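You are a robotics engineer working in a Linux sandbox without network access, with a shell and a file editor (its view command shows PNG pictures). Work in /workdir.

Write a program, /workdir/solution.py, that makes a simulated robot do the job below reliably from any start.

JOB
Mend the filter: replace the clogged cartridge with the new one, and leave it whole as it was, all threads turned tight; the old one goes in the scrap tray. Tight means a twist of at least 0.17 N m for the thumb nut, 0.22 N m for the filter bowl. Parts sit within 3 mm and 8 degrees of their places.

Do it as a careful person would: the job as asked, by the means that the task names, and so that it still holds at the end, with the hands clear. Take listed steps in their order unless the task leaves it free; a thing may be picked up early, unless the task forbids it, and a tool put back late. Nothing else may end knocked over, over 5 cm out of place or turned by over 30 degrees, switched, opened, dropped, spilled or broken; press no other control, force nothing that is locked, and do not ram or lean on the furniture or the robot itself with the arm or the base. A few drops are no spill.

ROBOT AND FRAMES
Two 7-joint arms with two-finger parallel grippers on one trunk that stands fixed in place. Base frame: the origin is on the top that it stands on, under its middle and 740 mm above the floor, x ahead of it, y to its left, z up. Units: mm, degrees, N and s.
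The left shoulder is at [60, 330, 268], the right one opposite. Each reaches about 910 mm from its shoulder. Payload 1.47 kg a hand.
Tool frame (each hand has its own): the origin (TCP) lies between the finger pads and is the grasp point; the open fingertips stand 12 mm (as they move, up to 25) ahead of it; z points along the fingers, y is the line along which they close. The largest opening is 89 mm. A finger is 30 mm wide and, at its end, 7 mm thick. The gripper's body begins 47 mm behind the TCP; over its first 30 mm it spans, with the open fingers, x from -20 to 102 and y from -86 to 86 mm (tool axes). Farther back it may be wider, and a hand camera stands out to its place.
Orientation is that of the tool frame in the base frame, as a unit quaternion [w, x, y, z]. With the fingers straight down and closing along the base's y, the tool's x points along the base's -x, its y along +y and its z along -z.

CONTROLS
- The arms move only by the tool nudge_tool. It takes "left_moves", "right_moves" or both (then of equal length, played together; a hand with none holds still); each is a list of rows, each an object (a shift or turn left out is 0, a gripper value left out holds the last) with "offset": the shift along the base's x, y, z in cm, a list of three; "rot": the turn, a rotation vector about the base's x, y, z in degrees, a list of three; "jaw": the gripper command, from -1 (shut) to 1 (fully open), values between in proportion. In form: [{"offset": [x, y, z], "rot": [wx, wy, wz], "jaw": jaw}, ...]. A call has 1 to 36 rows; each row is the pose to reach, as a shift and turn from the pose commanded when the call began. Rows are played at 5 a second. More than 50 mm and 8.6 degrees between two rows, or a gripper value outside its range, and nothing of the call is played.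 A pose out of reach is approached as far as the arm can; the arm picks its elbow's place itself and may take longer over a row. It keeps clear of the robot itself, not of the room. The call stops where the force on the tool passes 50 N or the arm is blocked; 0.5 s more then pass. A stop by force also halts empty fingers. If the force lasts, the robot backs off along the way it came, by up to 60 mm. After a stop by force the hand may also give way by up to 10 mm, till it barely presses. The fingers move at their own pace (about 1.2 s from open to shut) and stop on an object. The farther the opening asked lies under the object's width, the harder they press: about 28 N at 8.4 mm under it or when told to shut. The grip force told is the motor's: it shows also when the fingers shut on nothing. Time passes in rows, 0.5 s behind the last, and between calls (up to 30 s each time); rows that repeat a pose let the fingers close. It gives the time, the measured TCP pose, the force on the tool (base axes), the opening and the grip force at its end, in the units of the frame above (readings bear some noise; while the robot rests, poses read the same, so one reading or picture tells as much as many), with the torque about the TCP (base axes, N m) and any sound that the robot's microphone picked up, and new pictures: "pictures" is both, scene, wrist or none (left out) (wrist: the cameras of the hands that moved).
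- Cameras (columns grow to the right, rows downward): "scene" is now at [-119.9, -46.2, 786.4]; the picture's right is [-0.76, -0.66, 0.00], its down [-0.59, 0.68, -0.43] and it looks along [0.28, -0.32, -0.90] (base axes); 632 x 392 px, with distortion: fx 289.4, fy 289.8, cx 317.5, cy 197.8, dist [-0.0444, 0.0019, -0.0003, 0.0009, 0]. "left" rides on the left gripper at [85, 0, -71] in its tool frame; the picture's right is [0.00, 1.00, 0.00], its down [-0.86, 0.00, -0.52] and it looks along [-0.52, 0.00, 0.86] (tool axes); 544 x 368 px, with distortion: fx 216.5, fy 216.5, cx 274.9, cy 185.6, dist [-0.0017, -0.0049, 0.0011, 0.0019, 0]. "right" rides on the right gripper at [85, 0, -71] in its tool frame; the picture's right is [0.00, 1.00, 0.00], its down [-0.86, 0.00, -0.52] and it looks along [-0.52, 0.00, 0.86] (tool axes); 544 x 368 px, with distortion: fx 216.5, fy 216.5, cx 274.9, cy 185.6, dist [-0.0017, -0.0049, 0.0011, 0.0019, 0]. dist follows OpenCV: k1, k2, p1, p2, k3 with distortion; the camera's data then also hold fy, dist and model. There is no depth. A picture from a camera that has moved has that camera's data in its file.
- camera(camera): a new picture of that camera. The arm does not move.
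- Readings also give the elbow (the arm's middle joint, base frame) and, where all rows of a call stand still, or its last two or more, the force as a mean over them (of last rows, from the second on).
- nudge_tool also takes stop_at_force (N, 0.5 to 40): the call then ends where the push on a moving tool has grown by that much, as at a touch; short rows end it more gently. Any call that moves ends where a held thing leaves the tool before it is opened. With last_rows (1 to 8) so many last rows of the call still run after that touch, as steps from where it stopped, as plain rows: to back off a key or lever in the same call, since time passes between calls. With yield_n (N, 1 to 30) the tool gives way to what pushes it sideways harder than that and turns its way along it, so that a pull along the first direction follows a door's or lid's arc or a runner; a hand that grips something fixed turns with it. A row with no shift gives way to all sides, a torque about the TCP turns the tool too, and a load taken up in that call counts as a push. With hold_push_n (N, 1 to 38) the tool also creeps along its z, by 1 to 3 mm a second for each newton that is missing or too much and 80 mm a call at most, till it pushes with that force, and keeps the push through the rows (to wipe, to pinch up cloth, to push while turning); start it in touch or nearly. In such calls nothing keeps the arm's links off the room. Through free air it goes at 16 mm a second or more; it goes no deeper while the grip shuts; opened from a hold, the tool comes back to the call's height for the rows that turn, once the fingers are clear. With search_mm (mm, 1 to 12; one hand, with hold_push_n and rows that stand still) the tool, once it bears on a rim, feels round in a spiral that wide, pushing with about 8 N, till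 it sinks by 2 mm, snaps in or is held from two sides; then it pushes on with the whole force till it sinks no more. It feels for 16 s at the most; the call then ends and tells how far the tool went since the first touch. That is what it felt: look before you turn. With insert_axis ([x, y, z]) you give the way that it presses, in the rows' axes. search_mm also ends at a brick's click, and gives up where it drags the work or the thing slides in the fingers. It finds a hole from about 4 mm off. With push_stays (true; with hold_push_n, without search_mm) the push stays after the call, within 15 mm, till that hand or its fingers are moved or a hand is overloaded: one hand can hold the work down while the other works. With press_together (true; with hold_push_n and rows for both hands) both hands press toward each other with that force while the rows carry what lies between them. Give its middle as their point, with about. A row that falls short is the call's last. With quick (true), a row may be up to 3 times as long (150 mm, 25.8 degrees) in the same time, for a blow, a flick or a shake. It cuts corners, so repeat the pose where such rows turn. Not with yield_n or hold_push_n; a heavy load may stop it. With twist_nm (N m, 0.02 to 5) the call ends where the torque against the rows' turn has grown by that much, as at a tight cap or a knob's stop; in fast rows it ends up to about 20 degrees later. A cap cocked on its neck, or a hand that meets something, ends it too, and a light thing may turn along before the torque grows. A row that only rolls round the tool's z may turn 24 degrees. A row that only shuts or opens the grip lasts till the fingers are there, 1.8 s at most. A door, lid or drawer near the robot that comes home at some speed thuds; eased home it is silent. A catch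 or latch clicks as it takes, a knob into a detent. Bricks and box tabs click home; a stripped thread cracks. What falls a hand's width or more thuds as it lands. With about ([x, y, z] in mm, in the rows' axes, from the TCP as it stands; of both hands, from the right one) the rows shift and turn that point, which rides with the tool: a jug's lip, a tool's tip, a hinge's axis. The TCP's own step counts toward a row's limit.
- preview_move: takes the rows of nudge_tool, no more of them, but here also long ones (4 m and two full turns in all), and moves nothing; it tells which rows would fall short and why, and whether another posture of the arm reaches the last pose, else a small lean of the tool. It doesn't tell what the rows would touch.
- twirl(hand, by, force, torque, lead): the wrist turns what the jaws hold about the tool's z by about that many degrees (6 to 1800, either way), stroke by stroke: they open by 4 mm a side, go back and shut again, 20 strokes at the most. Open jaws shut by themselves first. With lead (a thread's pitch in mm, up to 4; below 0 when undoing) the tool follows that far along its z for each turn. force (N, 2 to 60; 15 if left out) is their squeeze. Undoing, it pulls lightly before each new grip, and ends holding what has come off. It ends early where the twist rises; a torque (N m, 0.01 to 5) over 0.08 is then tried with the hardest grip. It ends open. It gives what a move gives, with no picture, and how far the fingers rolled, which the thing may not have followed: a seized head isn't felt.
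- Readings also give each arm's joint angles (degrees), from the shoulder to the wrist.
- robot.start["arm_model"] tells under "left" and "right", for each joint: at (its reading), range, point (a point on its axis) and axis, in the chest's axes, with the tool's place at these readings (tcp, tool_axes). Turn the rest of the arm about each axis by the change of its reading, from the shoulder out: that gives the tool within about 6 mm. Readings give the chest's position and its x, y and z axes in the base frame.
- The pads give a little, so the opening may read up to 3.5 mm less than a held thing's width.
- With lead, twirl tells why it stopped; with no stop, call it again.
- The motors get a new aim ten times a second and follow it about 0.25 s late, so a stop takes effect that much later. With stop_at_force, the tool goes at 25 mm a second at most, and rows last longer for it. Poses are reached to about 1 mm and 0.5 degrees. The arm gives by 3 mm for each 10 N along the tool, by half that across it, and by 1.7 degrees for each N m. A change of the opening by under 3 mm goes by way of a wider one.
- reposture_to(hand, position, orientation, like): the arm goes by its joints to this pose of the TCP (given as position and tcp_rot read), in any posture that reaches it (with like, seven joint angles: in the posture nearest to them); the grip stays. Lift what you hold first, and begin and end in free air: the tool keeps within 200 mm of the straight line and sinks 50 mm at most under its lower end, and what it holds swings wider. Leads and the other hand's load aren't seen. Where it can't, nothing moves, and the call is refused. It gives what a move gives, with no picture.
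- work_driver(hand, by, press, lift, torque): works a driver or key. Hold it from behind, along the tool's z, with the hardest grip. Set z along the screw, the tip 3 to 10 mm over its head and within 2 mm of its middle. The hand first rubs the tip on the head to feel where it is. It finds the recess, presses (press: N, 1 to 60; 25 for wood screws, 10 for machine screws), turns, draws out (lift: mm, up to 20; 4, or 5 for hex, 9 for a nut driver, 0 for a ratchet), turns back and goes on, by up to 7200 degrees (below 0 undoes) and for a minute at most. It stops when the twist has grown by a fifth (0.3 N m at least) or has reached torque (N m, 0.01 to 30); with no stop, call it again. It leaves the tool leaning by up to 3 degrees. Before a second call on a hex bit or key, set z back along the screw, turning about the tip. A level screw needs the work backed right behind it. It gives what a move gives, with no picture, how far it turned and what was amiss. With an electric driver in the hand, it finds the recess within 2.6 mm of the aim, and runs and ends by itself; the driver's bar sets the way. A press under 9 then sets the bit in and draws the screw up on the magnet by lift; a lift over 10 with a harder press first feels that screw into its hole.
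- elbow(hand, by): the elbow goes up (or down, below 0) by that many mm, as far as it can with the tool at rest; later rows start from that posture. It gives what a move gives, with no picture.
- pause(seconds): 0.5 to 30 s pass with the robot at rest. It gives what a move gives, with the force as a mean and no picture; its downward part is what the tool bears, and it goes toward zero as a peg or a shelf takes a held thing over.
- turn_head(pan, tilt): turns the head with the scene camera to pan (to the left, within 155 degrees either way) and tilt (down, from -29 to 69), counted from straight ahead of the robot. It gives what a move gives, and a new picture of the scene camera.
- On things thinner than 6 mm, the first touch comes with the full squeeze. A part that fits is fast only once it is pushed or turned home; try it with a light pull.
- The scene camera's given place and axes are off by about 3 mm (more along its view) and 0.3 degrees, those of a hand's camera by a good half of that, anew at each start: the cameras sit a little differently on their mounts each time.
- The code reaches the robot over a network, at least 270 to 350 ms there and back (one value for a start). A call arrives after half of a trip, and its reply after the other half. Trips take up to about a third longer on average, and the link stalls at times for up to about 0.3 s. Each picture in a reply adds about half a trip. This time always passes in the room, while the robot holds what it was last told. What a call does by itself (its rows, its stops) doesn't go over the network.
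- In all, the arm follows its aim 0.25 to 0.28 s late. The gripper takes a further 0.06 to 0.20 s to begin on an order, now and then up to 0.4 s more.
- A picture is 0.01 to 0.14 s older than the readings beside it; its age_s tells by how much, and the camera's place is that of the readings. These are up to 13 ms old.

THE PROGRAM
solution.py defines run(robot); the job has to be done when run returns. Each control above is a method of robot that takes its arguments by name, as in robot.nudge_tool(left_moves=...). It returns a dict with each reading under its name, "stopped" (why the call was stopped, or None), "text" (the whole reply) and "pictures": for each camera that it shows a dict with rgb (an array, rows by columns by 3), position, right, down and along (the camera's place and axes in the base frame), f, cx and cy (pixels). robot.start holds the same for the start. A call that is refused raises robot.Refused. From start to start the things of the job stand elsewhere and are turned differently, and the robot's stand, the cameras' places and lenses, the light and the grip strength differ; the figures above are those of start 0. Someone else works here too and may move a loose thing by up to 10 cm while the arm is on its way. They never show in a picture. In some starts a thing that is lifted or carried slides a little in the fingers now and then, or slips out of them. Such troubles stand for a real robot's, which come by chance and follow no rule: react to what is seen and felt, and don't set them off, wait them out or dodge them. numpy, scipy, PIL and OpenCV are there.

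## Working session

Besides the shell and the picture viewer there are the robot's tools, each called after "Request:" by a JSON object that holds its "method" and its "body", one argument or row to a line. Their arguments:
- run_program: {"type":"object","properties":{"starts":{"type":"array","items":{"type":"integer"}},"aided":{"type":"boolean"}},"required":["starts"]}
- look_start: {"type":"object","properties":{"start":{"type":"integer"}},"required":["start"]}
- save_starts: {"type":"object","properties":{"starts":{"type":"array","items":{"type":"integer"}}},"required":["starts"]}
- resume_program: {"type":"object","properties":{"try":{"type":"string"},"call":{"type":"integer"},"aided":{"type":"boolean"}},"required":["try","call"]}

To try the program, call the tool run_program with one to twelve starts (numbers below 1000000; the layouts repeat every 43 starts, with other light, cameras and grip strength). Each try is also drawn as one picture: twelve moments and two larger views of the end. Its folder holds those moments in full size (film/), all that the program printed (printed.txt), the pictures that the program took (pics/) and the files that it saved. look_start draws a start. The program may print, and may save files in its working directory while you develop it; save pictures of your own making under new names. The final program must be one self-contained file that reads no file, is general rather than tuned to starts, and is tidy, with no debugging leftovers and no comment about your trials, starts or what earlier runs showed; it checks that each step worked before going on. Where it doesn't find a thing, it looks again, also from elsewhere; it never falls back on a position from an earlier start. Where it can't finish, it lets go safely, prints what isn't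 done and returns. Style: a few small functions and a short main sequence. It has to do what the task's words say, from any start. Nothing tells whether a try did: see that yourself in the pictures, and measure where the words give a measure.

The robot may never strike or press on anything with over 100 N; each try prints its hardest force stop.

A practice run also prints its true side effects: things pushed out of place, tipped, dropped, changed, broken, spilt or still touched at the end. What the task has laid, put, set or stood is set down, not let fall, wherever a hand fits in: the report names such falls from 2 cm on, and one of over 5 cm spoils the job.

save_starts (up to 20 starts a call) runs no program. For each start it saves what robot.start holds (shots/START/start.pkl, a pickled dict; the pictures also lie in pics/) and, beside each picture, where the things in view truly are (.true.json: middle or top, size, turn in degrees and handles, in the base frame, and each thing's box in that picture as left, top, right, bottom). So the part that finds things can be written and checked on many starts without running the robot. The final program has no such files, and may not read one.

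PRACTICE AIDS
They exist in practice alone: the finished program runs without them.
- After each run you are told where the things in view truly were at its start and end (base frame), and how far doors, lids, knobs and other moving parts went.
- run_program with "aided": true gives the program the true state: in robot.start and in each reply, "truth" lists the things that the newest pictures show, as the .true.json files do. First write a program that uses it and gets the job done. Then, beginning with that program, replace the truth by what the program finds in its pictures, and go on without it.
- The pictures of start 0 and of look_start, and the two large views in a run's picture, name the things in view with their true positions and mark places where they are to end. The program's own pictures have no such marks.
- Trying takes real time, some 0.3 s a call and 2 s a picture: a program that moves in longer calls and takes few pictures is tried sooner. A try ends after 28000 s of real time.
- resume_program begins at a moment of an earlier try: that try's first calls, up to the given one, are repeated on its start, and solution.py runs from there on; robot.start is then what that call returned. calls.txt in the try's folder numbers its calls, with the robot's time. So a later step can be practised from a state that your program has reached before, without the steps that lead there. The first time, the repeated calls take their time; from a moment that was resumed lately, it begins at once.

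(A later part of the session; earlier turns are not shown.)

```bash
cd /workdir; cat src/2*.py
```

```text
# ---------------------------------------------------------------- moving
UP = np.array([0.0, 0, 1])
STILL = np.zeros(3)
OPEN = 89.0
PARK = np.array([120.0, -40, 0, 35, 0, -50, 0])  # stretched upward, leaning away from the work
WORK_X = (-200, 600)  # the arms stay between these, clear of a wall behind or ahead
EASY_SPAN = 480  # how far from its shoulder a hand moves most freely
OWN_MARGIN = 25  # the robot refuses to come nearer than about this to itself
STRIDE = np.array([40, 30, 60, 40, 60, 60, 120])  # the longest step of each joint in one call
NO_BALLS = np.zeros((0, 4))

# A way for an arm to come down from posture q to the pose (p, R), and to roll there by `sweep` either way.
Plan = namedtuple("Plan", "worth clear arm q p R sweep")
EASY = 20  # the worth of a plan with room to spare and a plain posture


class Trouble(Exception):
    """A step did not work."""


def best_of(plans):
    return max(plans, key=lambda plan: plan.worth)


def between(a, b, stride):
    """Postures on the straight line from a to b, no farther apart than the stride."""
    return np.linspace(a, b, 2 + int((abs(a - b) / stride).max()))


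def moved(balls, p, R):
    return np.c_[balls[:, :3] @ R.T + p, balls[:, 3]]


class Arm:
    """One arm. `scene` holds the newest readings and the obstacles, and is shared by both arms."""

    def __init__(self, robot, name, scene):
        self.robot, self.name, self.scene = robot, name, scene
        self.held, self.load = None, NO_BALLS  # the part in the hand, and its balls in the tool frame
        self.tilt = 0  # the angle from that part's axis to the tool's
        self.random = np.random.default_rng(0)

    def call(self, control, **arguments):
        try:
            reply = getattr(self.robot, control)(**arguments)
        except self.robot.Refused as refusal:
            raise Trouble(f"{control} was refused: {refusal}") from refusal
        self.scene.readings.update(reply)
        return reply

    def read(self, what):
        return np.array(self.scene.readings[f"{self.name}_{what}"], float)

    position = property(lambda self: self.read("position"))
    joints = property(lambda self: self.read("joint angles"))
    opening = property(lambda self: float(self.read("gripper_width")))
    rotation = property(lambda self: Rotation.from_quat(np.roll(self.read("tcp_rot"), -1)).as_matrix())
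    yaw = property(lambda self: yaw_of(self.rotation))
    other = property(lambda self: self.scene.arms[OTHER[self.name]])

    def span(self, places):
        return np.linalg.norm((places - SHOULDER * MIRROR[self.name])[..., :2], axis=-1)

    def balls(self, q=None):
        on_tool = np.vstack([finger_balls(self.opening), self.load])
        return arm_balls(self.name, self.joints if q is None else q, on_tool)[0]

    def distance_to(self, q):
        """How far the arm, from the elbow on, is from where it would be in this posture."""
        return np.linalg.norm((self.balls(q) - self.balls())[LINK_END[1]:], axis=1).max()

    def nudge(self, steps, **options):
        """Play steps of (shift, rotation vector, opening or None); tell why they were stopped, if so."""
        rows = [{"offset": [float(v) / 10 for v in shift], "rot": [float(v) for v in rot],
                 **({} if opening is None else {"jaw": float(np.clip(2 * opening / OPEN - 1, -1, 1))})}
                for shift, rot, opening in steps]
        reply = self.call("nudge_tool", **{self.name + "_moves": rows}, **options)
        leant = next((note for note in reply if "leant on" in note), None)
        if leant:
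            self.scene.keep_farther()
        return reply["stopped"] or leant

    def grip(self, opening):
        self.nudge([(STILL, STILL, opening)] * 2)

    def roll(self, by, lead=0, rate=20, opening=None, **options):
        """Set the opening if one is given, then turn about the vertical while rising by `lead`."""
        first = [] if opening is None else [(STILL, STILL, opening)]
        shares = np.linspace(0, 1, 2 + int(abs(by) / rate))[1:]
        return self.nudge(first + [(UP * lead * f, UP * by * f, None) for f in shares], **options)

    def slide(self, p, R=None, step=20, **options):
        """Go straight to the pose; tell why the move was stopped, if so."""
        shift = p - self.position
        rot = STILL if R is None else Rotation.from_matrix(R @ self.rotation.T).as_rotvec(degrees=True)
        n = min(34, 1 + int(max(np.linalg.norm(shift) / step, np.linalg.norm(rot) / 8)))
        return self.nudge([(shift * f, rot * f, None) for f in np.minimum(np.arange(1, n + 2) / n, 1)], **options)

    def move(self, p, R=None, **options):
        """Go straight to the pose and make sure of getting there."""
        for _ in range(3):
            stopped = self.slide(p, R, **options)
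            miss = np.linalg.norm(p - self.position)
            if stopped or miss < 1.8:
                break
        askew = 0 if R is None else np.degrees(Rotation.from_matrix(R @ self.rotation.T).magnitude())
        if stopped or miss > 3 or askew > 3:
            raise Trouble(f"the {self.name} hand stopped {miss:.0f} mm short ({stopped or 'out of reach'})")

    def clearance(self, Q, other, opening=None, but=(), floor=0):
        """For each posture, the least gap to the robot itself, the things (but those named) and the room."""
        fingers = finger_balls(self.opening if opening is None else opening)
        balls = arm_balls(self.name, Q, np.vstack([fingers, self.load]))
        hand = balls[:, :LINK_END[6] + len(fingers)]
        rest = np.vstack([MAST_BALLS, other])
        own = np.minimum(gaps(balls[:, LINK_END[3]:], balls[:, :LINK_END[1]]), gaps(hand[:, 5:], rest))
        moving = balls[:, LINK_END[0]:]
        x, z, r = moving[..., 0], moving[..., 2], moving[..., 3]
        index = np.arange(LINK_END[0], balls.shape[1])
        low = z - r - floor * (index >= LINK_END[3]) + 40 * (index >= LINK_END[6])
        room = np.min([low, x - r - self.scene.rear + 20, WORK_X[1] - x - r + 20], axis=(0, 2))
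        things = np.vstack([[0, 0, -999, 0], *(b for name, b in self.scene.obstacles.items() if name not in but)])
        return np.min([own - OWN_MARGIN, room, gaps(moving, things), gaps(balls[:, LINK_END[6]:], rest)], axis=0)

    def plan(self, poses, rise=0, sweep=0, opening=None, but=(), forearm=None):
        """The best way to come down by `rise` to one of the poses, with the other arm parked.

        The forearm is not turned over from the given angle, nor while a part is held, if that can be helped."""
        if forearm is None:
            forearm = self.joints[4] if self.held else 0
        best, other = Plan(-np.inf, -np.inf, self, None, None, None, sweep), self.other.balls(PARK)
        rolls = np.arange(sweep - 160.0, 161 - sweep, 10)
        sweeps = np.outer(np.linspace(-sweep, sweep, 1 + int(np.ceil(sweep / 13))), np.eye(7)[6])
        for p, R in poses:
            Q = np.array([postures(self.name, p + UP * h, R, rolls).reshape(-1, 7)
                          for h in np.linspace(rise, 0, 1 + int(np.ceil(rise / 55)))])
            Q = Q[:, abs(Q - Q[0]).max(axis=(0, 2)) < 60]
            if not Q.size:
                continue
            rolled = (Q + sweeps[:, None, None]).reshape(-1, 7)
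            clear = self.clearance(rolled, other, opening, but).reshape(-1, Q.shape[1]).min(axis=0)
            to_limit = np.minimum(Q - JOINT_MIN, JOINT_MAX - Q).min(axis=(0, 2))
            turned = abs(Q[-1][:, 4] - forearm)
            worth = (np.minimum(clear, 25) + 2 * np.minimum(clear, 5) + 0.1 * np.minimum(clear, 60)
                     + 0.7 * np.minimum(to_limit, 15) - 0.05 * (abs(Q[-1][:, 2]) + turned) - 0.3 * (turned - 70).clip(0)
                     - 0.015 * abs(Q[0] - self.joints).sum(axis=1) - 20 * np.hypot(*R[:2, 2]))
            i = np.argmax(worth)
            if worth[i] > best.worth:
                best = Plan(worth[i], clear[i], self, Q[0, i], p, R, sweep)
        return best

    def raised(self, q, height):
        """The posture like q with the tool at least that high."""
        (p,), (R,) = tool_poses(self.name, q)
        Q = np.vstack([postures(self.name, [p[0], p[1], max(p[2], height)], R, q[6:])[:, 0], q + 999])
        nearest = Q[np.nanargmin(abs(Q - q).sum(axis=1))]
        return nearest if abs(nearest - q).max() < 90 else q

    def routes(self, goal):
        """Give lists of postures that lead to the goal in straight, clear lines: first the low and plain ones."""
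        start, floor, other = self.joints, self.scene.floor, self.other.balls()
        at_ends = self.clearance([start, goal], other, floor=floor)

        def free(a, b):
            Q = between(a, b, 2.5)
            near_ends = [gap - 3 + 0.3 * abs(Q - end).max(axis=1) for gap, end in zip(at_ends, (start, goal))]
            return (self.clearance(Q, other, floor=floor) > np.minimum(margin, np.minimum(*near_ends))).all()

        def shortened(path):
            last = next(i for i in range(len(path) - 1, 0, -1) if i == 1 or free(path[0], path[i]))
            return [path[last]] + (shortened(path[last:]) if last < len(path) - 1 else [])

        for margin in (14, 7) if self.held else (35, 20, 10):
            for height in (0, 200, 260, 330, 420):
                path = [start, self.raised(start, height), self.raised(goal, height), goal]
                if all(map(free, path, path[1:])):
                    yield shortened(path)
            for path in self.detours(start, goal, free):
                yield shortened(path)

    def detours(self, start, goal, free):
        """Grow trees of free steps at random from both postures; give each path by which they meet."""
        trees = [[[start]], [[goal]]]
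        for i in range(1200):
            grown, met = trees[i % 2], trees[1 - i % 2]
            aim = start + (goal - start) * self.random.random() + self.random.normal(0, 15 + i / 12, 7)
            branch = min(grown, key=lambda b: np.linalg.norm(b[-1] - aim))
            q = branch[-1] + (aim - branch[-1]) * min(1, 30 / abs(aim - branch[-1]).max())
            q = np.clip(q, JOINT_MIN, JOINT_MAX)
            if free(branch[-1], q):
                grown.append(branch + [q])
                nearest = min(met, key=lambda b: np.linalg.norm(b[-1] - q))
                if free(q, nearest[-1]):
                    path = branch + [q] + nearest[::-1]
                    yield path[::-1] if i % 2 else path

    def eased(self, path):
        """The path in short steps, drawn as low and straight as there is room: a part that slips does not fall far."""
        Q = np.vstack([self.joints, *(between(a, b, STRIDE / 2.5)[1:] for a, b in zip([self.joints] + path, path))])
        other, low = self.other.balls(), self.scene.floor + self.held.hold + 15

        def room(i, q):
            steps = np.vstack([between(Q[i - 1], q, 4), between(q, Q[i + 1], 4)])
            return self.clearance(steps, other, floor=self.scene.floor).min()

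        for i in list(range(1, len(Q) - 1)) * 12:
            options = np.vstack([Q[i], np.clip(self.random.normal(Q[i], 3, (300, 7)), JOINT_MIN + 5, JOINT_MAX - 5)])
            (p, R), (ends, _) = tool_poses(self.name, options), tool_poses(self.name, Q[[i - 1, i + 1]])
            cost = (abs(p[:, 2] - low) + 100 * R[:, 2, 2] + ((p[:, None] - ends) ** 2).sum(axis=(1, 2)) / 150
                    + (((options[:, None] - Q[[i - 1, i + 1]]) / STRIDE) ** 2).sum(axis=(1, 2)) * 150)
            least = min(30, room(i, Q[i]))
            Q[i] = next((options[j] for j in cost.argsort()[:4] if not j or room(i, options[j]) >= least), Q[i])
        return Q[1:]

    def repose(self, q, halvings=2):
        """Go to a near posture. A step that the robot refuses is made in halves, and at last in a straight line."""
        (p,), (R,) = tool_poses(self.name, q)
        try:
            stopped = self.call("reposture_to", hand=self.name, position=p.tolist(), like=q.tolist(),
                                orientation=np.roll(Rotation.from_matrix(R).as_quat(), 1).tolist())["stopped"]
        except Trouble:
            if halvings:
                self.repose((self.joints + q) / 2, halvings - 1)
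                return self.repose(q, halvings - 1)
            stopped = self.slide(p, R)
        self.check_hold()
        if stopped:
            raise Trouble(f"the {self.name} arm was stopped on its way ({stopped})")

    def follow(self, q):
        """Go to a posture in a straight line of joint angles, slowly with a part; tell whether the arm kept to it."""
        for stage in between(self.joints, q, STRIDE / 2 if self.held else STRIDE)[1:]:
            if self.held and abs(stage[5]) > 25:
                (p,), (R,) = tool_poses(self.name, stage)
                self.slide(p, R, step=10)
                self.check_hold()
            if self.distance_to(stage) > 20:
                self.repose(stage)
            if self.distance_to(stage) > 110:
                return False
        return True

    def travel(self, goal):
        """Go to a posture through free air."""
        for _ in range(5):
            path = next(self.routes(goal), None)
            if not path:
                break
            if all(map(self.follow, self.eased(path) if self.held else path)):
                return
        raise Trouble(f"the {self.name} arm finds no clear way")

    def park(self):
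        if abs(self.joints - PARK).max() > 15:
            self.travel(PARK)

    def hover(self, plan):
        """Go to where the plan begins."""
        if plan.clear < -8:
            raise Trouble(f"the {self.name} hand has no room for the next step")
        self.other.park()
        self.travel(plan.q)

    def grips(self, part):
        return abs(self.opening - part.width) < 4

    def check_hold(self):
        if self.held and not self.grips(self.held):
            raise Trouble(f"the {self.held.name} is not in the {self.name} hand")
```

```bash
cd /workdir; cat src/3*.py; cat src/1*.py; grep -nE "TROUBLE|seen|spot|fetch" runs/044_start129/log.txt | cut -c1-220 | head -80
```

```text
# ---------------------------------------------------------------- seeing
TABLE_COLOUR = np.array([0.83, 1.0, 0.87], np.float32)
DOUBT = 0.15  # so that a place that is hardly in view cannot agree well with anything


def ramp(value, low, high):
    return np.clip((value - low) / (high - low), 0, 1)


def unit(vectors):
    return vectors / np.linalg.norm(vectors, axis=-1, keepdims=True)


def tinges(rgb):
    """How green colours are against magenta, and how blue against red; both are 0 for grey."""
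    red, green, blue = np.moveaxis(np.log(rgb), -1, 0)
    return green - (red + blue) / 2, blue - red


def colours_of(rgb):
    """How much each pixel has of each colour, from 0 to 1. The green table sets white balance and brightness."""
    rgb = cv2.GaussianBlur(rgb.astype(np.float32) + 1, (0, 0), 0.7)
    greenish, bluish = tinges(rgb)
    table = (abs(greenish - 0.17) < 0.08) & (abs(bluish + 0.1) < 0.45) & (rgb[..., 1] > 45)
    rgb *= TABLE_COLOUR / np.median(rgb[table | ~table.any()], axis=0)
    greenish, bluish = tinges(rgb)
    hue, chroma, value = cv2.split(cv2.cvtColor(rgb, cv2.COLOR_RGB2HSV))
    lit = ramp(value, 0.2, 0.35)

    def tint(middle, spread, low, high):
        return ramp(abs((hue - middle + 180) % 360 - 180), spread + 4, spread - 4) * ramp(chroma, low, high) * lit

    green = ramp(abs(greenish - 0.19), 0.12, 0.085) * ramp(abs(bluish - 0.05), 0.4, 0.28) * lit
    yellow = tint(50, 11, 0.5, 0.7)
    darkest = cv2.erode(cv2.GaussianBlur(value, (0, 0), 2), np.ones((15, 15)))
    black = ramp(value, 0.55, 0.35) * ramp(value - darkest, 0.22, 0.08)  # a black thing is darker than its shadow
    return {"green": green, "yellow": yellow, "ground": green + yellow, "red": tint(358, 19, 0.15, 0.35),
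            "blue": tint(212, 32, 0.1, 0.28), "brown": tint(31, 11, 0.4, 0.6), "black": black,
            "cream": tint(45, 40, 0.02, 0.07) * ramp(chroma, 0.4, 0.3),
            "grey": (1 - green) * ramp(chroma, 0.35, 0.25) * lit,
            "white": ramp(value, 1.0, 1.3) * (1 - green) * ramp(chroma, 0.25, 0.15)}


class View:
    """A picture of a hand camera."""

    def __init__(self, picture):
        fx, fy = picture["f"], picture.get("fy", picture["f"])
        lens = np.array([[fx, 0, picture["cx"]], [0, fy, picture["cy"]], [0, 0, 1]])
        self.colours = colours_of(cv2.undistort(picture["rgb"], lens, np.array(picture.get("dist", [0.0] * 5))))
        self.origin = np.array(picture["position"], float)
        self.matrix = lens @ np.array([picture["right"], picture["down"], picture["along"]])
        self.depth = np.zeros(picture["rgb"].shape[:2], np.float32)  # how far each pixel can see
        self.depth[3:-3, 3:-3] = 5000

    def past(self, balls, margin):
        """This view without what lies behind these balls, or within the margin of them."""
        rows, columns = self.depth.shape
        u, v = np.meshgrid(np.arange(1.5, columns, 4), np.arange(1.5, rows, 4))
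        rays = np.dstack([u, v, np.ones_like(u)]) @ np.linalg.inv(self.matrix).T
        centres, radii = balls[:, :3] - self.origin, balls[:, 3] + margin
        front, square = centres @ self.matrix[2] - radii, (centres ** 2).sum(axis=1)
        along = unit(rays) @ centres.T
        hit = (along > 0) & (square - along ** 2 < radii ** 2) & (square > (1.3 * radii) ** 2)
        nearest = np.where(hit, front, 5000).min(axis=2, initial=5000).astype(np.float32)
        view = copy.copy(self)
        view.depth = np.minimum(self.depth, cv2.resize(nearest, (columns, rows), interpolation=cv2.INTER_NEAREST))
        return view

    def sample(self, colour, places, points=STILL[None]):
        """For the points, put at each of the places: their colour, and whether they are in view."""
        a, b = np.float32((places - self.origin) @ self.matrix.T), np.float32(points @ self.matrix.T)
        u, v, ahead = (a[:, None, i] + b[..., i] for i in range(3))
        ahead = np.maximum(ahead, 1)
        u, v = u / ahead, v / ahead
        seen = (cv2.remap(self.depth, u, v, cv2.INTER_NEAREST) > ahead) & (ahead > 1)
        return cv2.remap(self.colours[colour], u, v, cv2.INTER_LINEAR) * seen, seen


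def rings(radii, heights, count=16):
    """Points on circles about the z axis."""
    return np.array([turn("z", 360 / count * np.arange(count) + 7 * i) @ (r, 0, z)
                     for i, (r, z) in enumerate(itertools.product(radii, heights))]).reshape(-1, 3)


def lattice(xs, ys, zs=(0,)):
    return np.array(list(itertools.product(xs, ys, zs)), float)


def frame(x, y, z):
    """Points round a level rectangle with these half sides."""
    return np.vstack([lattice((-x, x), np.linspace(-y, y, 7), [z]), lattice(np.linspace(-x, x, 9), (-y, y), [z])])


def outline(width, low, high, off):
    """A function that gives points about `off` outside the outline of a cylinder about z, for each line of sight."""
    arc, sides = np.radians(np.arange(10, 180, 20)), np.linspace(low, high, 2 + int((high - low) / 14))
    angle = np.r_[arc, -arc, 0 * sides, 0 * sides + np.pi][:, None]
    z = np.r_[0 * arc + high, 0 * arc + low, sides, sides][:, None]
    off = off * np.resize([0.4, 1.3, 0.9], z.shape)

    def points(sight):
        side = unit(np.cross(sight + [1e-3, 0, 0], UP))[:, None]
        up = unit(np.cross(side, sight[:, None]))
        rim = np.cos(angle) * side + np.sin(angle) * np.cross(side, UP) * np.where(sight[:, None, 2:] > 0, 1, -1)
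        return width / 2 * rim + z * UP + off * (np.cos(angle) * side + np.sin(angle) * up)

    return points


def likeness(views, looks, places, R, pivot):
    """How well the pictures agree with a thing that has its pivot at each of the places."""
    total = 0
    for weight, colour, shape in looks:
        found = seen = 0
        for view in views:
            points = shape((places - view.origin) @ R) if callable(shape) else shape
            values, shown = view.sample(colour, places, (points - pivot) @ R.T)
            found, seen = found + values.mean(axis=1), seen + shown.mean(axis=1)
        total = total + weight * (found + DOUBT * (weight < 0) / 2) / (seen + DOUBT)
    return total


def fit(views, looks, places, rotations, step, swing=0, pivot=STILL, tries=8):
    """The best of the places (`step` apart) and rotations (`swing` apart), refined: (likeness, origin, rotation)."""
    scores = np.array([likeness(views, looks, places, R, pivot) for R in rotations])
    best = list(zip(*np.unravel_index(scores.argsort(axis=None)[::-1][:tries], scores.shape)))
    if step < 0.7:
        i, j = best[0]
        return scores[i, j], places[j] - rotations[i] @ pivot, rotations[i]
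    shifts, turns = step / 2 * lattice(range(-2, 3), range(-2, 3)), turn("z", np.unique([-swing / 2, 0, swing / 2]))
    return max((fit(views, looks, places[j] + shifts, turns @ rotations[i], step / 2, swing / 2, pivot, 1)
                for i, j in best), key=lambda found: found[0])
"""Mend the filter: take off bowl, nut and plate, swap the cartridge, and put all back tight.

The hand cameras find the things by colour and outline; touch finds the filter's axis, the seats and the twist.
The job itself is the list STEPS at the end.
"""
import contextlib
import copy
import itertools
from collections import namedtuple
from dataclasses import dataclass

import cv2
import numpy as np
from scipy.spatial.transform import Rotation

# ---------------------------------------------------------------- the robot's body
# The right arm is described; the left one is its mirror image. Units: mm and degrees.
MIRROR = {"left": np.array([1.0, -1, 1]), "right": np.ones(3)}
OTHER = {"left": "right", "right": "left"}
SHOULDER = np.array([60.0, -330, 268])
LINKS = [((0, 0, 0), 0), ((0, 0, 0), -90), ((0, -293, 0), 90), ((52.5, 0, 0), 90),
         ((77.5, -342.5, 0), 90), ((0, 0, 0), 90), ((76, 97, 0), -90)]  # offset, twist
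TOOL = 150.0
JOINT_MIN = np.array([-170, -111, -170, 5, -170, -90, -170])
JOINT_MAX = np.array([170, 113, 170, 176, 170, 173, 170])
# Capsules (end, end, radius) in the frame of each link.
SHAPES = [
    [((0, 0, -260), (0, 0, 0), 49), ((0, 0, 0), (0, 65, 0), 52)],
    [((0, 0, 65), (0, -115, 65), 50), ((0, -125, 0), (0, -220, 0), 47)],
    [((0, 0, -80), (52, 0, 0), 47), ((52, 0, 0), (52, -65, 0), 48)],
    [((0, 0, 65), (70, -100, 50), 46), ((77, -110, 0), (77, -210, 0), 46)],
    [((0, 0, -140), (0, 65, -70), 35), ((0, 65, -70), (0, 60, 0), 39)],
    [((0, 0, 0), (76, 0, 0), 47), ((76, 0, 0), (76, 90, 0), 44)],
    [((0, 0, 10), (0, 0, 45), 44), ((0, -25, 68), (0, 25, 68), 38), ((60, 0, 58), (86, 0, 76), 22),
     ((-35, 0, 50), (-38, 0, 62), 27)]]
MAST = [((0, 0, 0), (0, 0, 30), 50), ((45, 0, 80), (-75, 0, 85), 32),
        ((0, 0, 90), (-140, 0, 620), 24), ((-140, 0, 620), (-140, 0, 740), 24),
        ((-135, -40, 790), (-135, 40, 790), 55)]


def balls_of(capsules):
    """Rows (x, y, z, radius) of balls that fill the capsules."""
    return np.array([[*c, r] for a, b, r in capsules
                     for c in np.linspace(a, b, 2 + int(np.linalg.norm(np.subtract(a, b)) / r / 1.2))])


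LINK_BALLS = [balls_of(shape) for shape in SHAPES]
LINK_END = np.cumsum([len(b) for b in LINK_BALLS])
MAST_BALLS = balls_of(MAST)
FEET = np.array([[60, -330, 0, 60], [60, 330, 0, 60], [0, 0, 0, 50]])


def turn(axis, degrees):
    """Rotation matrices about the x, y or z axis."""
    vector = np.multiply.outer(np.radians(degrees), np.eye(3)["xyz".index(axis)])
    return Rotation.from_rotvec(vector).as_matrix()


def downward(yaw):
    """The tool straight down, its camera on the side that `yaw` points to."""
    return turn("z", yaw) @ turn("x", 180)


def yaw_of(R):
    return np.degrees(np.arctan2(R[1, 0], R[0, 0]))


def wrapped(degrees):
    return (degrees + 180) % 360 - 180


def mirrored(hand, p, R):
    m = MIRROR[hand]
    return p * m, R * m[:, None] * m


def link_frames(Q):
    Q = np.atleast_2d(Q) * [1, 1, 1, -1, 1, 1, 1] + [0, 0, 0, 180, 0, 0, 0]
    p, R = np.tile(SHOULDER, (len(Q), 1)), np.tile(np.eye(3), (len(Q), 1, 1))
    for (offset, twist), q in zip(LINKS, Q.T):
        p, R = p + R @ offset, R @ turn("x", twist) @ turn("z", q)
        yield p, R


def tool_poses(hand, Q):
    *_, (p, R) = link_frames(Q)
    return mirrored(hand, p + TOOL * R[:, :, 2], R)


def tip_length(opening):
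    """How far the fingertips stand ahead of the TCP."""
    return np.sqrt(55 ** 2 - (opening / 2 - 9) ** 2) - 30


def finger_balls(opening):
    """The fingers as balls in the tool frame."""
    y, z = opening / 2, tip_length(opening)
    return np.array([[x, side * (y + out), z - back, r] for side in (-1, 1)
                     for x, out, back, r in ((-8, 4, 8, 9), (8, 4, 8, 9), (0, 8, 30, 16), (0, 20, 58, 22),
                                             (0, 32 - y / 4, 80, 22))])


def arm_balls(hand, Q, on_tool):
    """The arm and the balls that ride on its tool: an array of postures by balls by (x, y, z, radius)."""
    parts = LINK_BALLS[:6] + [np.vstack([LINK_BALLS[6], on_tool + [0, 0, TOOL, 0]])]
    centres = np.concatenate([p[:, None] + b[:, :3] @ R.transpose(0, 2, 1)
                              for (p, R), b in zip(link_frames(Q), parts)], axis=1)
    radii = np.broadcast_to(np.vstack(parts)[:, 3:], centres.shape[:2] + (1,))
    return np.concatenate([centres * MIRROR[hand], radii], axis=2)


def postures(hand, p, R, rolls):
    """Joint angles that reach the pose: 4 branches by angles of the last joint by 7, NaN where none does."""
    p, R = mirrored(hand, np.asarray(p, float), R)
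    R6 = R @ turn("z", -rolls) @ turn("x", 90)
    wrist = p - TOOL * R[:, 2] - R6 @ LINKS[6][0] - SHOULDER
    span = np.linalg.norm(wrist, axis=1)
    upper, fore = np.hypot(293, 52.5), np.hypot(342.5, 77.5)
    with np.errstate(invalid="ignore", divide="ignore"):
        bend = np.arccos((span ** 2 - upper ** 2 - fore ** 2) / (2 * upper * fore))
        bend += np.arctan2(52.5, 293) + np.arctan2(77.5, 342.5)
        lean = np.arctan2(52.5 - 77.5 * np.cos(bend) + 342.5 * np.sin(bend),
                          293 + 77.5 * np.sin(bend) + 342.5 * np.cos(bend))
        u = wrist / span[:, None]
        along = np.sum(u * R6[:, :, 2], axis=1)
        e1 = (R6[:, :, 2] - along[:, None] * u) / np.sqrt(1 - along ** 2)[:, None]
        swivel = np.arccos(-along / np.sqrt(1 - along ** 2) / np.tan(bend - lean))
    fits = np.isfinite(swivel)
    bend, lean, swivel = (np.degrees(np.nan_to_num(a)) for a in (bend, lean, swivel))
    found = []
    for side in (1, -1):
        R3 = np.stack([e1, np.cross(u, e1), u], axis=2) @ turn("z", side * swivel) @ turn("y", -lean)
        V = (R3 @ turn("x", 90) @ turn("z", 180 - bend) @ turn("x", 90)).transpose(0, 2, 1) @ R6
        for s in (1, -1):
            q = np.degrees([np.arctan2(s * R3[:, 1, 2], s * R3[:, 0, 2]), s * np.arccos(R3[:, 2, 2].clip(-1, 1)),
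                            np.arctan2(s * R3[:, 2, 1], -s * R3[:, 2, 0]), np.radians(bend),
                            np.arctan2(V[:, 0, 2], -V[:, 1, 2]), np.arctan2(V[:, 2, 0], V[:, 2, 1]),
                            np.radians(rolls)]).T
            q[~fits | (q < JOINT_MIN).any(axis=1) | (q > JOINT_MAX).any(axis=1)] = np.nan
            found.append(q)
    return np.array(found)


def gaps(balls, others):
    """For each posture, the least gap between its balls and the other balls."""
    a, b = balls[..., :3], others[..., :3]
    square = (a * a).sum(-1)[..., :, None] + (b * b).sum(-1)[..., None, :] - 2 * a @ np.swapaxes(b, -1, -2)
    return (np.sqrt(square.clip(0)) - balls[..., 3:] - others[..., None, :, 3]).min(axis=(-1, -2))
16:seen thumb nut 0.74 [-133.1 -213.8    6.5]  [74. 62.] err [-0.1  2.2] tilt 180 
17:fetch thumb nut left 28.3 45 [ 54.5  64.   87.4  91.8 -64.1  86.8   5. ]
18:16 t915 l grip<pick<fetch<put_on [-100.  -187.9  260.4] yaw-120 tilt0 F [ 0.1  0.3 -0.1] Tz 0.01 w 44.7 0.1 q      [200.0, -180.0]
21:19 camera left view<look_at<pick<fetch 
22:seen thumb nut 0.62 [-132.4 -214.     6.5]   err [0.6 2. ] tilt 180 
23:20 t919 l slide<move<pick<fetch [-132.4 -214.1  162. ] yaw-140 tilt0 F [0.8 0.4 0.1] Tz 0.01 w 44.7 0.0 q      [180.0, -190.0]
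24:21 t925 l slide<move<pick<fetch [-132.5 -213.5   34.8] yaw-140 tilt0 F [-0.4  0.   0.4] Tz 0.0 w 44.7 0.1 q   {'stop_at_force': 4}   [180.0, -190.0]
25:22 t927 l slide<pick<fetch<put_on [-132.9 -213.6   26.8] yaw-140 tilt0 F [0.4 0.7 0.1] Tz 0.0 w 44.7 0.1 q   {'stop_at_force': 4}   [180.0, -190.0]
26:23 t928 l roll<pick<fetch<put_on [-131.9 -214.2   27. ] yaw175 tilt0 F [ 0.2 -0.2  0.7] Tz -0.01 w 44.7 0.0 q      [140.0, -230.0]
27:24 t930 l grip<shut_on<pick<fetch [-132.1 -214.    26.7] yaw175 tilt0 F [-0.1 -0.3  0.1] Tz 0.01 w 24.6 27.6 q      [140.0, -230.0]
28:25 t933 l roll<pick<fetch<put_on [-132.7 -213.8   26.8] yaw-95 tilt0 F [-0.6 -0.5 -0.3] Tz 0.0 w 38.6 0.0 q      [230.0, -140.0]
29:26 t934 l slide<move<pick<fetch [-132.2 -214.    26.4] yaw-95 tilt0 F [-0.6 -0.4  0.1] Tz -0.02 w 38.6 0.0 q      [230.0, -140.0]
30:27 t936 l grip<shut_on<pick<fetch [-132.2 -214.    26.4] yaw-95 tilt0 F [-0.   0.2  0.2] Tz 0.0 w 24.4 27.9 q      [230.0, -140.0]
31:28 t940 l slide<move<pick<fetch [-132.6 -214.1  162.6] yaw-95 tilt0 F [ 0.3 -0.4  0.1] Tz 0.0 w 24.4 28.1 q      [230.0, -140.0]
32:29 camera left peek<pick<fetch<put_on thumb(-133,-214,143 y99 t180)
52:spot thumb nut [-140. -200.    0.] 40 33 1
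66:seen thumb nut 0.70 [-141.6 -199.4    6.5]   err [-0.6  1.6] tilt 180 
73:seen thumb nut 0.75 [-141.4 -198.1    6.5]   err [-0.4  2.9] tilt 180 
82:spot thumb nut [170.  40.   0.] 33 -1 5
106:seen thumb nut 0.36 [171.2  33.5   6.5]   err [ 1.2 -0.5] tilt 90 BAD
107:TROUBLE the thumb nut is not where it was
121:seen thumb nut 0.45 [170.   34.4  12.5] lying [37. 45.] err [0.  0.4] tilt 90 
122:fetch thumb nut left 28.8 0 [-34.1  11.2  95.3 128.4   5.3  80.3  30. ]
123:102 t1100 l grip<pick<fetch<put_on [186.1  25.9 260.1] yaw-120 tilt0 F [-0.1  0.1 -0.1] Tz -0.04 w 44.9 0.1 q      [180.0, -280.0]
129:108 camera left view<look_at<pick<fetch 
130:seen thumb nut 0.73 [169.4  37.2  12.5] lying  err [-0.6  3.2] tilt 90 
131:109 t1110 l slide<move<pick<fetch [176.   29.7 168.8] yaw-47 tilt32 F [-0.3 -0.3 -0.6] Tz -0.01 w 44.9 0.1 q      [270.0, -160.0]
132:110 t1116 l slide<move<pick<fetch [174.7  31.7  41.9] yaw-47 tilt32 F [-0.1 -0.6  0.2] Tz -0.01 w 44.9 0.0 q   {'stop_at_force': 4}   [240.0, -160.0]
133:111 t1118 l slide<pick<fetch<put_on [175.2  30.9  33.8] yaw-47 tilt32 F [0.  0.1 0.7] Tz 0.02 w 44.9 0.0 q   {'stop_at_force': 4}   [240.0, -160.0]
134:112 t1120 l grip<shut_on<pick<fetch [175.   30.4  33.8] yaw-47 tilt32 F [0.  0.  0.5] Tz -0.01 w 25.0 27.5 q      [240.0, -160.0]
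135:113 t1124 l slide<move<pick<fetch [175.5  30.3 168. ] yaw-47 tilt32 F [-0.2 -0.7  0.7] Tz -0.01 w 25.0 27.7 q      [260.0, -160.0]
136:114 camera left peek<pick<fetch<put_on thumb(172,34,146 y39 t90)
138:spot thumb nut [-140. -200.    0.] 39 23 1
152:128 camera left view<set_aside<fetch<put_on thumb(-145,-200,143 y-73 t142)
155:130 t1158 l slide<stand<set_aside<fetch [-130.6 -200.6   41. ] yaw180 tilt20 F [ 0.2 -0.1  0.2] Tz -0.02 w 25.0 28.1 q   {'stop_at_force': 3}   [130.0, -190.0]
156:131 t1162 l slide<stand<set_aside<fetch [-131.  -200.6   30.8] yaw180 tilt20 F [0.1 0.  1.2] Tz -0.01 w 25.0 28.1 q   {'stop_at_force': 3} STOP 16 (left hand): the force on the tool changed by as much as   [130.0, -1
157:132 camera left peek<stand<set_aside<fetch thumb(-144,-201,13 y-73 t142)
162:seen thumb nut 0.70 [-136.2 -200.6    6.5]   err [-0.2  1.4] tilt 180 
163:fetch thumb nut left 28.4 45 [ 53.2  59.1  84.5  95.3 -59.4  82.5 -75. ]
164:136 t1168 l grip<pick<fetch<put_on [-131.1 -199.   159.6] yaw180 tilt20 F [-0.1  0.1 -0.2] Tz 0.01 w 44.7 0.0 q      [130.0, -260.0]
168:140 camera left view<look_at<pick<fetch 
169:seen thumb nut 0.59 [-136.5 -200.6    6.5]   err [-0.5  1.4] tilt 180 
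170:141 t1175 l slide<move<pick<fetch [-136.5 -201.1  162.6] yaw140 tilt0 F [0.  0.1 0.1] Tz -0.01 w 44.7 0.0 q      [100.0, -270.0]
171:142 t1181 l slide<move<pick<fetch [-136.6 -200.1   35.1] yaw140 tilt0 F [ 0.5  0.7 -0.1] Tz 0.04 w 44.7 0.1 q   {'stop_at_force': 4}   [100.0, -270.0]
172:143 t1183 l slide<pick<fetch<put_on [-136.8 -200.7   26. ] yaw140 tilt0 F [ 0.4 -0.7  1.8] Tz 0.0 w 44.7 0.0 q   {'stop_at_force': 4}   [100.0, -260.0]
173:144 t1184 l roll<pick<fetch<put_on [-136.6 -200.6   26. ] yaw95 tilt0 F [ 0.9 -0.1  1. ] Tz -0.02 w 44.7 0.1 q      [60.0, -310.0]
174:145 t1186 l grip<shut_on<pick<fetch [-136.6 -200.9   26.1] yaw95 tilt0 F [ 0.  -0.1 -0.2] Tz -0.01 w 24.4 28.1 q      [60.0, -310.0]
175:146 t1189 l roll<pick<fetch<put_on [-136.8 -200.5   26.1] yaw-175 tilt0 F [0.3 0.4 0.6] Tz -0.03 w 38.4 0.1 q      [150.0, -220.0]
176:147 t1190 l slide<move<pick<fetch [-135.9 -201.3   27.6] yaw-175 tilt0 F [-0.9  0.2 -0.1] Tz 0.04 w 38.4 0.2 q      [150.0, -220.0]
177:148 t1192 l grip<shut_on<pick<fetch [-135.8 -201.2   27.7] yaw-175 tilt0 F [ 0.1 -0.   0.3] Tz -0.01 w 24.5 28.1 q      [150.0, -220.0]
178:149 t1196 l slide<move<pick<fetch [-138.2 -200.4  161.6] yaw-175 tilt0 F [ 0.9 -1.1  0.3] Tz 0.0 w 24.5 27.9 q      [150.0, -230.0]
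179:150 camera left peek<pick<fetch<put_on thumb(-139,-200,140 y-68 t180)
200:spot thumb nut [-140. -200.    0.] 40 32 1
215:seen thumb nut 0.71 [-141.9 -198.8    6.5]   err [-1.9  1.2] tilt 180 
223:seen thumb nut 0.75 [-141.2 -197.2    6.5]   err [-1.2  2.8] tilt 180 
228:TROUBLE the fingers missed the thumb nut
242:seen thumb nut 0.83 [ -83.8 -258.8    6.5]  [83. 67.] err [-0.8  2.2] tilt 180 
243:fetch thumb nut right 39.3 0 [162.2 -41.4  -6.  161.2  -4.6  80.1   0. ]
244:201 t1324 r grip<pick<fetch<put_on [ 309.7 -763.8  940.8] yaw-60 tilt125 F [-0.1 -0.2  0. ] Tz 0.02 w 44.7 0.0 q      [250.0, -350.0]
253:210 camera right view<look_at<pick<fetch 
254:seen thumb nut 0.58 [ -87.1 -260.6    6.5]   err [-4.1  0.4] tilt 180 
255:211 t1341 r slide<move<pick<fetch [ -94.2 -258.6  158.9] yaw160 tilt20 F [0.1 0.2 0.5] Tz -0.04 w 44.7 0.1 q      [190.0, -180.0]
256:212 t1342 r slide<move<pick<fetch [ -95.6 -257.9  160.3] yaw160 tilt20 F [-0.8 -0.6  0.5] Tz 0.02 w 44.7 0.0 q      [190.0, -180.0]
257:213 t1349 r slide<move<pick<fetch [ -95.1 -257.2   34. ] yaw160 tilt20 F [ 1.  -0.6  0.4] Tz 0.02 w 44.7 0.0 q   {'stop_at_force': 4}   [200.0, -180.0]
258:214 t1351 r slide<pick<fetch<put_on [ -95.3 -257.    27.2] yaw160 tilt20 F [ 0.1 -0.2  2. ] Tz -0.02 w 44.7 0.1 q   {'stop_at_force': 4} STOP 6 (right hand): the force on the tool changed by as much as   [190.0, -180
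259:215 t1352 r slide<move<pick<fetch [ -94.9 -257.5   28.7] yaw160 tilt20 F [-0.7 -0.4 -0.2] Tz -0.03 w 44.7 0.1 q      [190.0, -180.0]
260:216 t1354 r grip<shut_on<pick<fetch [ -95.  -257.3   29.1] yaw160 tilt20 F [ 0.  -0.2  0.7] Tz 0.03 w 24.9 28.2 q      [190.0, -180.0]
261:217 t1358 r slide<move<pick<fetch [ -95.5 -257.6  164. ] yaw160 tilt20 F [ 0.2 -0.4 -0.4] Tz -0.03 w 24.9 28.1 q      [180.0, -180.0]
262:218 camera right peek<pick<fetch<put_on thumb(-84,-262,141 y157 t180)
264:spot thumb nut [-140. -160.    0.] 30 29 2
271:225 camera right view<set_aside<fetch<put_on thumb(-136,-160,138 y177 t180)
274:227 t1379 r slide<stand<set_aside<fetch [-148.3 -160.6   41.1] yaw-180 tilt20 F [ 0.2 -0.2  0.1] Tz 0.01 w 24.9 27.8 q   {'stop_at_force': 3}   [250.0, -150.0]
275:228 t1383 r slide<stand<set_aside<fetch [-148.6 -160.2   29.1] yaw-180 tilt20 F [0.2 0.  0.6] Tz 0.01 w 24.9 27.9 q   {'stop_at_force': 3} STOP 16 (right hand): the force on the tool changed by as much as  [190.0, -1
276:229 camera right peek<stand<set_aside<fetch thumb(-136,-160,7 y177 t179)
281:seen thumb nut 0.52 [-139.9 -161.     6.5]   err [-3.9 -1. ] tilt 179 
282:fetch thumb nut left 29.4 45 [ 49.7  76.3 100.6 103.1 -74.1  96.9  15. ]
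283:233 t1390 l grip<pick<fetch<put_on [310.8 764.2 939.5] yaw60 tilt125 F [ 0.   0.  -0.2] Tz 0.0 w 45.2 0.1 q      [360.0, -250.0]
294:244 camera left view<look_at<pick<fetch 
295:seen thumb nut 0.69 [-134.9 -158.2    6.5]   err [1.1 1.8] tilt 179 
296:245 t1415 l slide<move<pick<fetch [-135.  -159.   161.6] yaw-140 tilt0 F [ 0.8  0.4 -0.1] Tz 0.01 w 45.2 0.1 q      [190.0, -190.0]
```

```bash
cd /workdir; grep -nE "^(TROUBLE|seen|spot|fetch)|peek" runs/044_start129/log.txt | cut -c1-170 | sed -n 1,140p
```

```text
16:seen thumb nut 0.74 [-133.1 -213.8    6.5]  [74. 62.] err [-0.1  2.2] tilt 180 
17:fetch thumb nut left 28.3 45 [ 54.5  64.   87.4  91.8 -64.1  86.8   5. ]
22:seen thumb nut 0.62 [-132.4 -214.     6.5]   err [0.6 2. ] tilt 180 
32:29 camera left peek<pick<fetch<put_on thumb(-133,-214,143 y99 t180)
42:37 camera left peek<lower_onto<put_on<insist thumb(0,-170,186 y49 t180)
45:39 camera left peek<lower_onto<put_on<insist seal (0,-169,137 y3 t0) thumb(0,-170,152 y49 t180)
48:41 camera left peek<start_thread<put_on<insist new c(0,-170,97 y-67 t0) seal (0,-170,137 y-67 t0) thumb(0,-170,151 y-101 t180)
52:spot thumb nut [-140. -200.    0.] 40 33 1
61:51 camera left peek<stand<set_aside<turn_over thumb(-141,-201,9 y-106 t180)
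66:seen thumb nut 0.70 [-141.6 -199.4    6.5]   err [-0.6  1.6] tilt 180 
73:seen thumb nut 0.75 [-141.4 -198.1    6.5]   err [-0.4  2.9] tilt 180 
80:67 camera left peek<pick<pick_aslant<turn_over thumb(-139,-199,141 y-105 t180)
82:spot thumb nut [170.  40.   0.] 33 -1 5
101:85 camera left peek<stand<set_aside<turn_over thumb(170,39,15 y50 t100)
106:seen thumb nut 0.36 [171.2  33.5   6.5]   err [ 1.2 -0.5] tilt 90 BAD
107:TROUBLE the thumb nut is not where it was
121:seen thumb nut 0.45 [170.   34.4  12.5] lying [37. 45.] err [0.  0.4] tilt 90 
122:fetch thumb nut left 28.8 0 [-34.1  11.2  95.3 128.4   5.3  80.3  30. ]
130:seen thumb nut 0.73 [169.4  37.2  12.5] lying  err [-0.6  3.2] tilt 90 
136:114 camera left peek<pick<fetch<put_on thumb(172,34,146 y39 t90)
138:spot thumb nut [-140. -200.    0.] 39 23 1
157:132 camera left peek<stand<set_aside<fetch thumb(-144,-201,13 y-73 t142)
162:seen thumb nut 0.70 [-136.2 -200.6    6.5]   err [-0.2  1.4] tilt 180 
163:fetch thumb nut left 28.4 45 [ 53.2  59.1  84.5  95.3 -59.4  82.5 -75. ]
169:seen thumb nut 0.59 [-136.5 -200.6    6.5]   err [-0.5  1.4] tilt 180 
179:150 camera left peek<pick<fetch<put_on thumb(-139,-200,140 y-68 t180)
187:156 camera left peek<lower_onto<put_on<insist thumb(-1,-171,182 y-39 t179)
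190:158 camera left peek<lower_onto<put_on<insist thumb(-1,-170,160 y-39 t179)
193:160 camera left peek<lower_onto<put_on<insist seal (1,-171,138 y-67 t0) thumb(0,-170,150 y-39 t180)
196:162 camera left peek<start_thread<put_on<insist new c(0,-169,97 y-72 t0) seal (0,-169,138 y-72 t0) thumb(0,-171,150 y171 t180)
200:spot thumb nut [-140. -200.    0.] 40 32 1
210:173 camera left peek<stand<set_aside<turn_over thumb(-140,-200,7 y166 t179)
215:seen thumb nut 0.71 [-141.9 -198.8    6.5]   err [-1.9  1.2] tilt 180 
223:seen thumb nut 0.75 [-141.2 -197.2    6.5]   err [-1.2  2.8] tilt 180 
228:TROUBLE the fingers missed the thumb nut
242:seen thumb nut 0.83 [ -83.8 -258.8    6.5]  [83. 67.] err [-0.8  2.2] tilt 180 
243:fetch thumb nut right 39.3 0 [162.2 -41.4  -6.  161.2  -4.6  80.1   0. ]
254:seen thumb nut 0.58 [ -87.1 -260.6    6.5]   err [-4.1  0.4] tilt 180 
262:218 camera right peek<pick<fetch<put_on thumb(-84,-262,141 y157 t180)
264:spot thumb nut [-140. -160.    0.] 30 29 2
276:229 camera right peek<stand<set_aside<fetch thumb(-136,-160,7 y177 t179)
281:seen thumb nut 0.52 [-139.9 -161.     6.5]   err [-3.9 -1. ] tilt 179 
282:fetch thumb nut left 29.4 45 [ 49.7  76.3 100.6 103.1 -74.1  96.9  15. ]
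295:seen thumb nut 0.69 [-134.9 -158.2    6.5]   err [1.1 1.8] tilt 179 
305:254 camera left peek<pick<fetch<put_on thumb(-135,-158,142 y177 t180)
318:265 camera left peek<lower_onto<put_on<insist thumb(1,-170,184 y127 t180)
321:267 camera left peek<lower_onto<put_on<insist thumb(0,-170,150 y127 t180)
324:269 camera left peek<start_thread<put_on<insist new c(0,-170,97 y-73 t0) seal (0,-170,138 y-81 t0) thumb(0,-170,150 y-23 t180)
328:spot thumb nut [-140. -200.    0.] 40 33 1
338:280 camera left peek<stand<set_aside<turn_over thumb(-140,-201,7 y-28 t180)
343:seen thumb nut 0.70 [-141.6 -199.8    6.5]   err [-1.6  1.2] tilt 180 
350:seen thumb nut 0.74 [-140.8 -197.6    6.5]   err [-0.8  3.4] tilt 180 
357:296 camera left peek<pick<pick_aslant<turn_over thumb(-139,-199,141 y-29 t180)
359:spot thumb nut [170. -10.   0.] 23 -1 5
376:312 camera left peek<stand<set_aside<turn_over thumb(170,-10,16 y86 t100)
381:seen thumb nut 0.40 [174.4 -12.1   6.5]   err [ 1.4 -0.1] tilt 90 BAD
382:TROUBLE the thumb nut is not where it was
395:seen thumb nut 0.44 [172.5 -10.   12.5] lying [37. 44.] err [-0.5  2. ] tilt 90 
396:fetch thumb nut left 23.5 0 [ 75.6   7.4 -14.1 118.4  15.1  84.2  20. ]
400:seen thumb nut 0.71 [171.5  -8.6  12.5] lying  err [-1.5  3.4] tilt 90 
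406:336 camera left peek<pick<fetch<put_on thumb(174,-10,148 y42 t90)
408:spot thumb nut [-140. -200.    0.] 38 23 1
428:355 camera left peek<stand<set_aside<fetch thumb(-144,-199,13 y-18 t144)
433:seen thumb nut 0.70 [-140.  -198.4    6.5]   err [0.  0.6] tilt 180 
434:fetch thumb nut left 24.3 45 [ 53.6  57.8  83.5  95.7 -58.2  81.5 -75. ]
440:seen thumb nut 0.59 [-140.6 -197.5    6.5]   err [-0.6  1.5] tilt 180 
450:373 camera left peek<pick<fetch<put_on thumb(-140,-198,142 y-13 t180)
458:379 camera left peek<lower_onto<put_on<insist thumb(1,-170,182 y16 t180)
461:381 camera left peek<lower_onto<put_on<insist seal (0,-170,138 y-81 t0) thumb(0,-170,150 y16 t180)
464:383 camera left peek<start_thread<put_on<insist new c(0,-170,97 y-74 t0) seal (-1,-170,138 y-94 t0) thumb(-1,-170,150 y-134 t180)
468:spot thumb nut [-140. -200.    0.] 40 33 1
478:394 camera left peek<stand<set_aside<turn_over thumb(-140,-201,7 y-138 t180)
483:seen thumb nut 0.69 [-140.9 -199.8    6.5]   err [-0.9  1.2] tilt 180 
490:seen thumb nut 0.75 [-140.9 -198.5    6.5]   err [-0.9  2.5] tilt 180 
497:410 camera left peek<pick<pick_aslant<turn_over thumb(-140,-199,141 y-138 t180)
499:spot thumb nut [170.  90.   0.] 34 -1 11
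517:427 camera left peek<stand<set_aside<turn_over thumb(170,90,14 y65 t100)
522:seen thumb nut 0.39 [173.1  85.    6.5]   err [1.1 0. ] tilt 90 BAD
523:TROUBLE the thumb nut is not where it was
536:seen thumb nut 0.45 [174.4  87.5  12.5] lying [40. 45.] err [2.4 2.5] tilt 90 
537:fetch thumb nut left 28.8 0 [-42.3  26.3 106.3 133.7 -11.9  85.1  30. ]
545:seen thumb nut 0.71 [171.2  88.1  12.5] lying  err [-0.8  3.1] tilt 90 
551:455 camera left peek<pick<fetch<put_on thumb(173,88,147 y65 t90)
553:spot thumb nut [-140. -200.    0.] 38 23 1
571:472 camera left peek<stand<set_aside<fetch thumb(-143,-200,13 y-101 t142)
576:seen thumb nut 0.70 [-138.8 -198.8    6.5]   err [0.2 1.2] tilt 180 
577:fetch thumb nut left 25.4 45 [ 53.4  58.1  83.8  95.7 -58.5  81.7 -75. ]
583:seen thumb nut 0.59 [-139.6 -199.1    6.5]   err [-0.6  0.9] tilt 180 
593:490 camera left peek<pick<fetch<put_on thumb(-65,-193,7 y-65 t0)
597:TROUBLE the thumb nut is not in the left hand
610:seen thumb nut 0.69 [ -65.  -191.9    6.5]  [69. 58.] err [0.  1.1] tilt 0 
611:fetch thumb nut left 17.4 0 [ 62.5  52.5  73.5  86.9 -57.6  97.7 -20. ]
615:seen thumb nut 0.47 [ -62.5 -191.2    6.5]   err [2.5 1.8] tilt 0 
622:513 camera left peek<pick<fetch<put_on thumb(-65,-193,142 y-65 t0)
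624:spot thumb nut [-140. -200.    0.] 33 18 1
633:521 camera left peek<stand<set_aside<fetch thumb(-139,-201,7 y75 t0)
638:seen thumb nut 0.76 [-139.4 -198.1    6.5]   err [-1.4  2.9] tilt 0 
639:fetch thumb nut left 24.5 45 [ 53.5  57.8  83.6  95.8 -58.2  81.5  85. ]
644:seen thumb nut 0.74 [-138.1 -197.8    6.5]   err [-0.1  3.2] tilt 0 
654:TROUBLE the left hand stopped 50 mm short (stopped in row 11 (left hand): the held thing left the tool; the commanded pose is now the measured one)
667:seen thumb nut 0.83 [-138.1 -195.6    6.5]  [83. 67.] err [0.9 1.4] tilt 0 
668:fetch thumb nut left 23.5 45 [ 52.9  57.3  83.5  96.6 -57.8  81.   25. ]
672:seen thumb nut 0.69 [-137.8 -195.4    6.5]   err [1.2 1.6] tilt 0 
682:562 camera left peek<pick<fetch<put_on thumb(-138,-194,141 y112 t0)
693:571 camera left peek<lower_onto<put_on<insist thumb(0,-171,182 y42 t1)
696:573 camera left peek<lower_onto<put_on<insist thumb(0,-170,155 y42 t0)
699:575 camera left peek<start_thread<put_on<insist thumb(0,-170,155 y-107 t0)
777:652 camera left peek<bears<tighten<put_on seal (-1,-170,137 y-94 t0) thumb(0,-170,149 y23 t0)
782:657 camera left peek<bears<tighten<put_on thumb(0,-170,149 y21 t0)
790:664 camera left peek<put_on<insist 
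```

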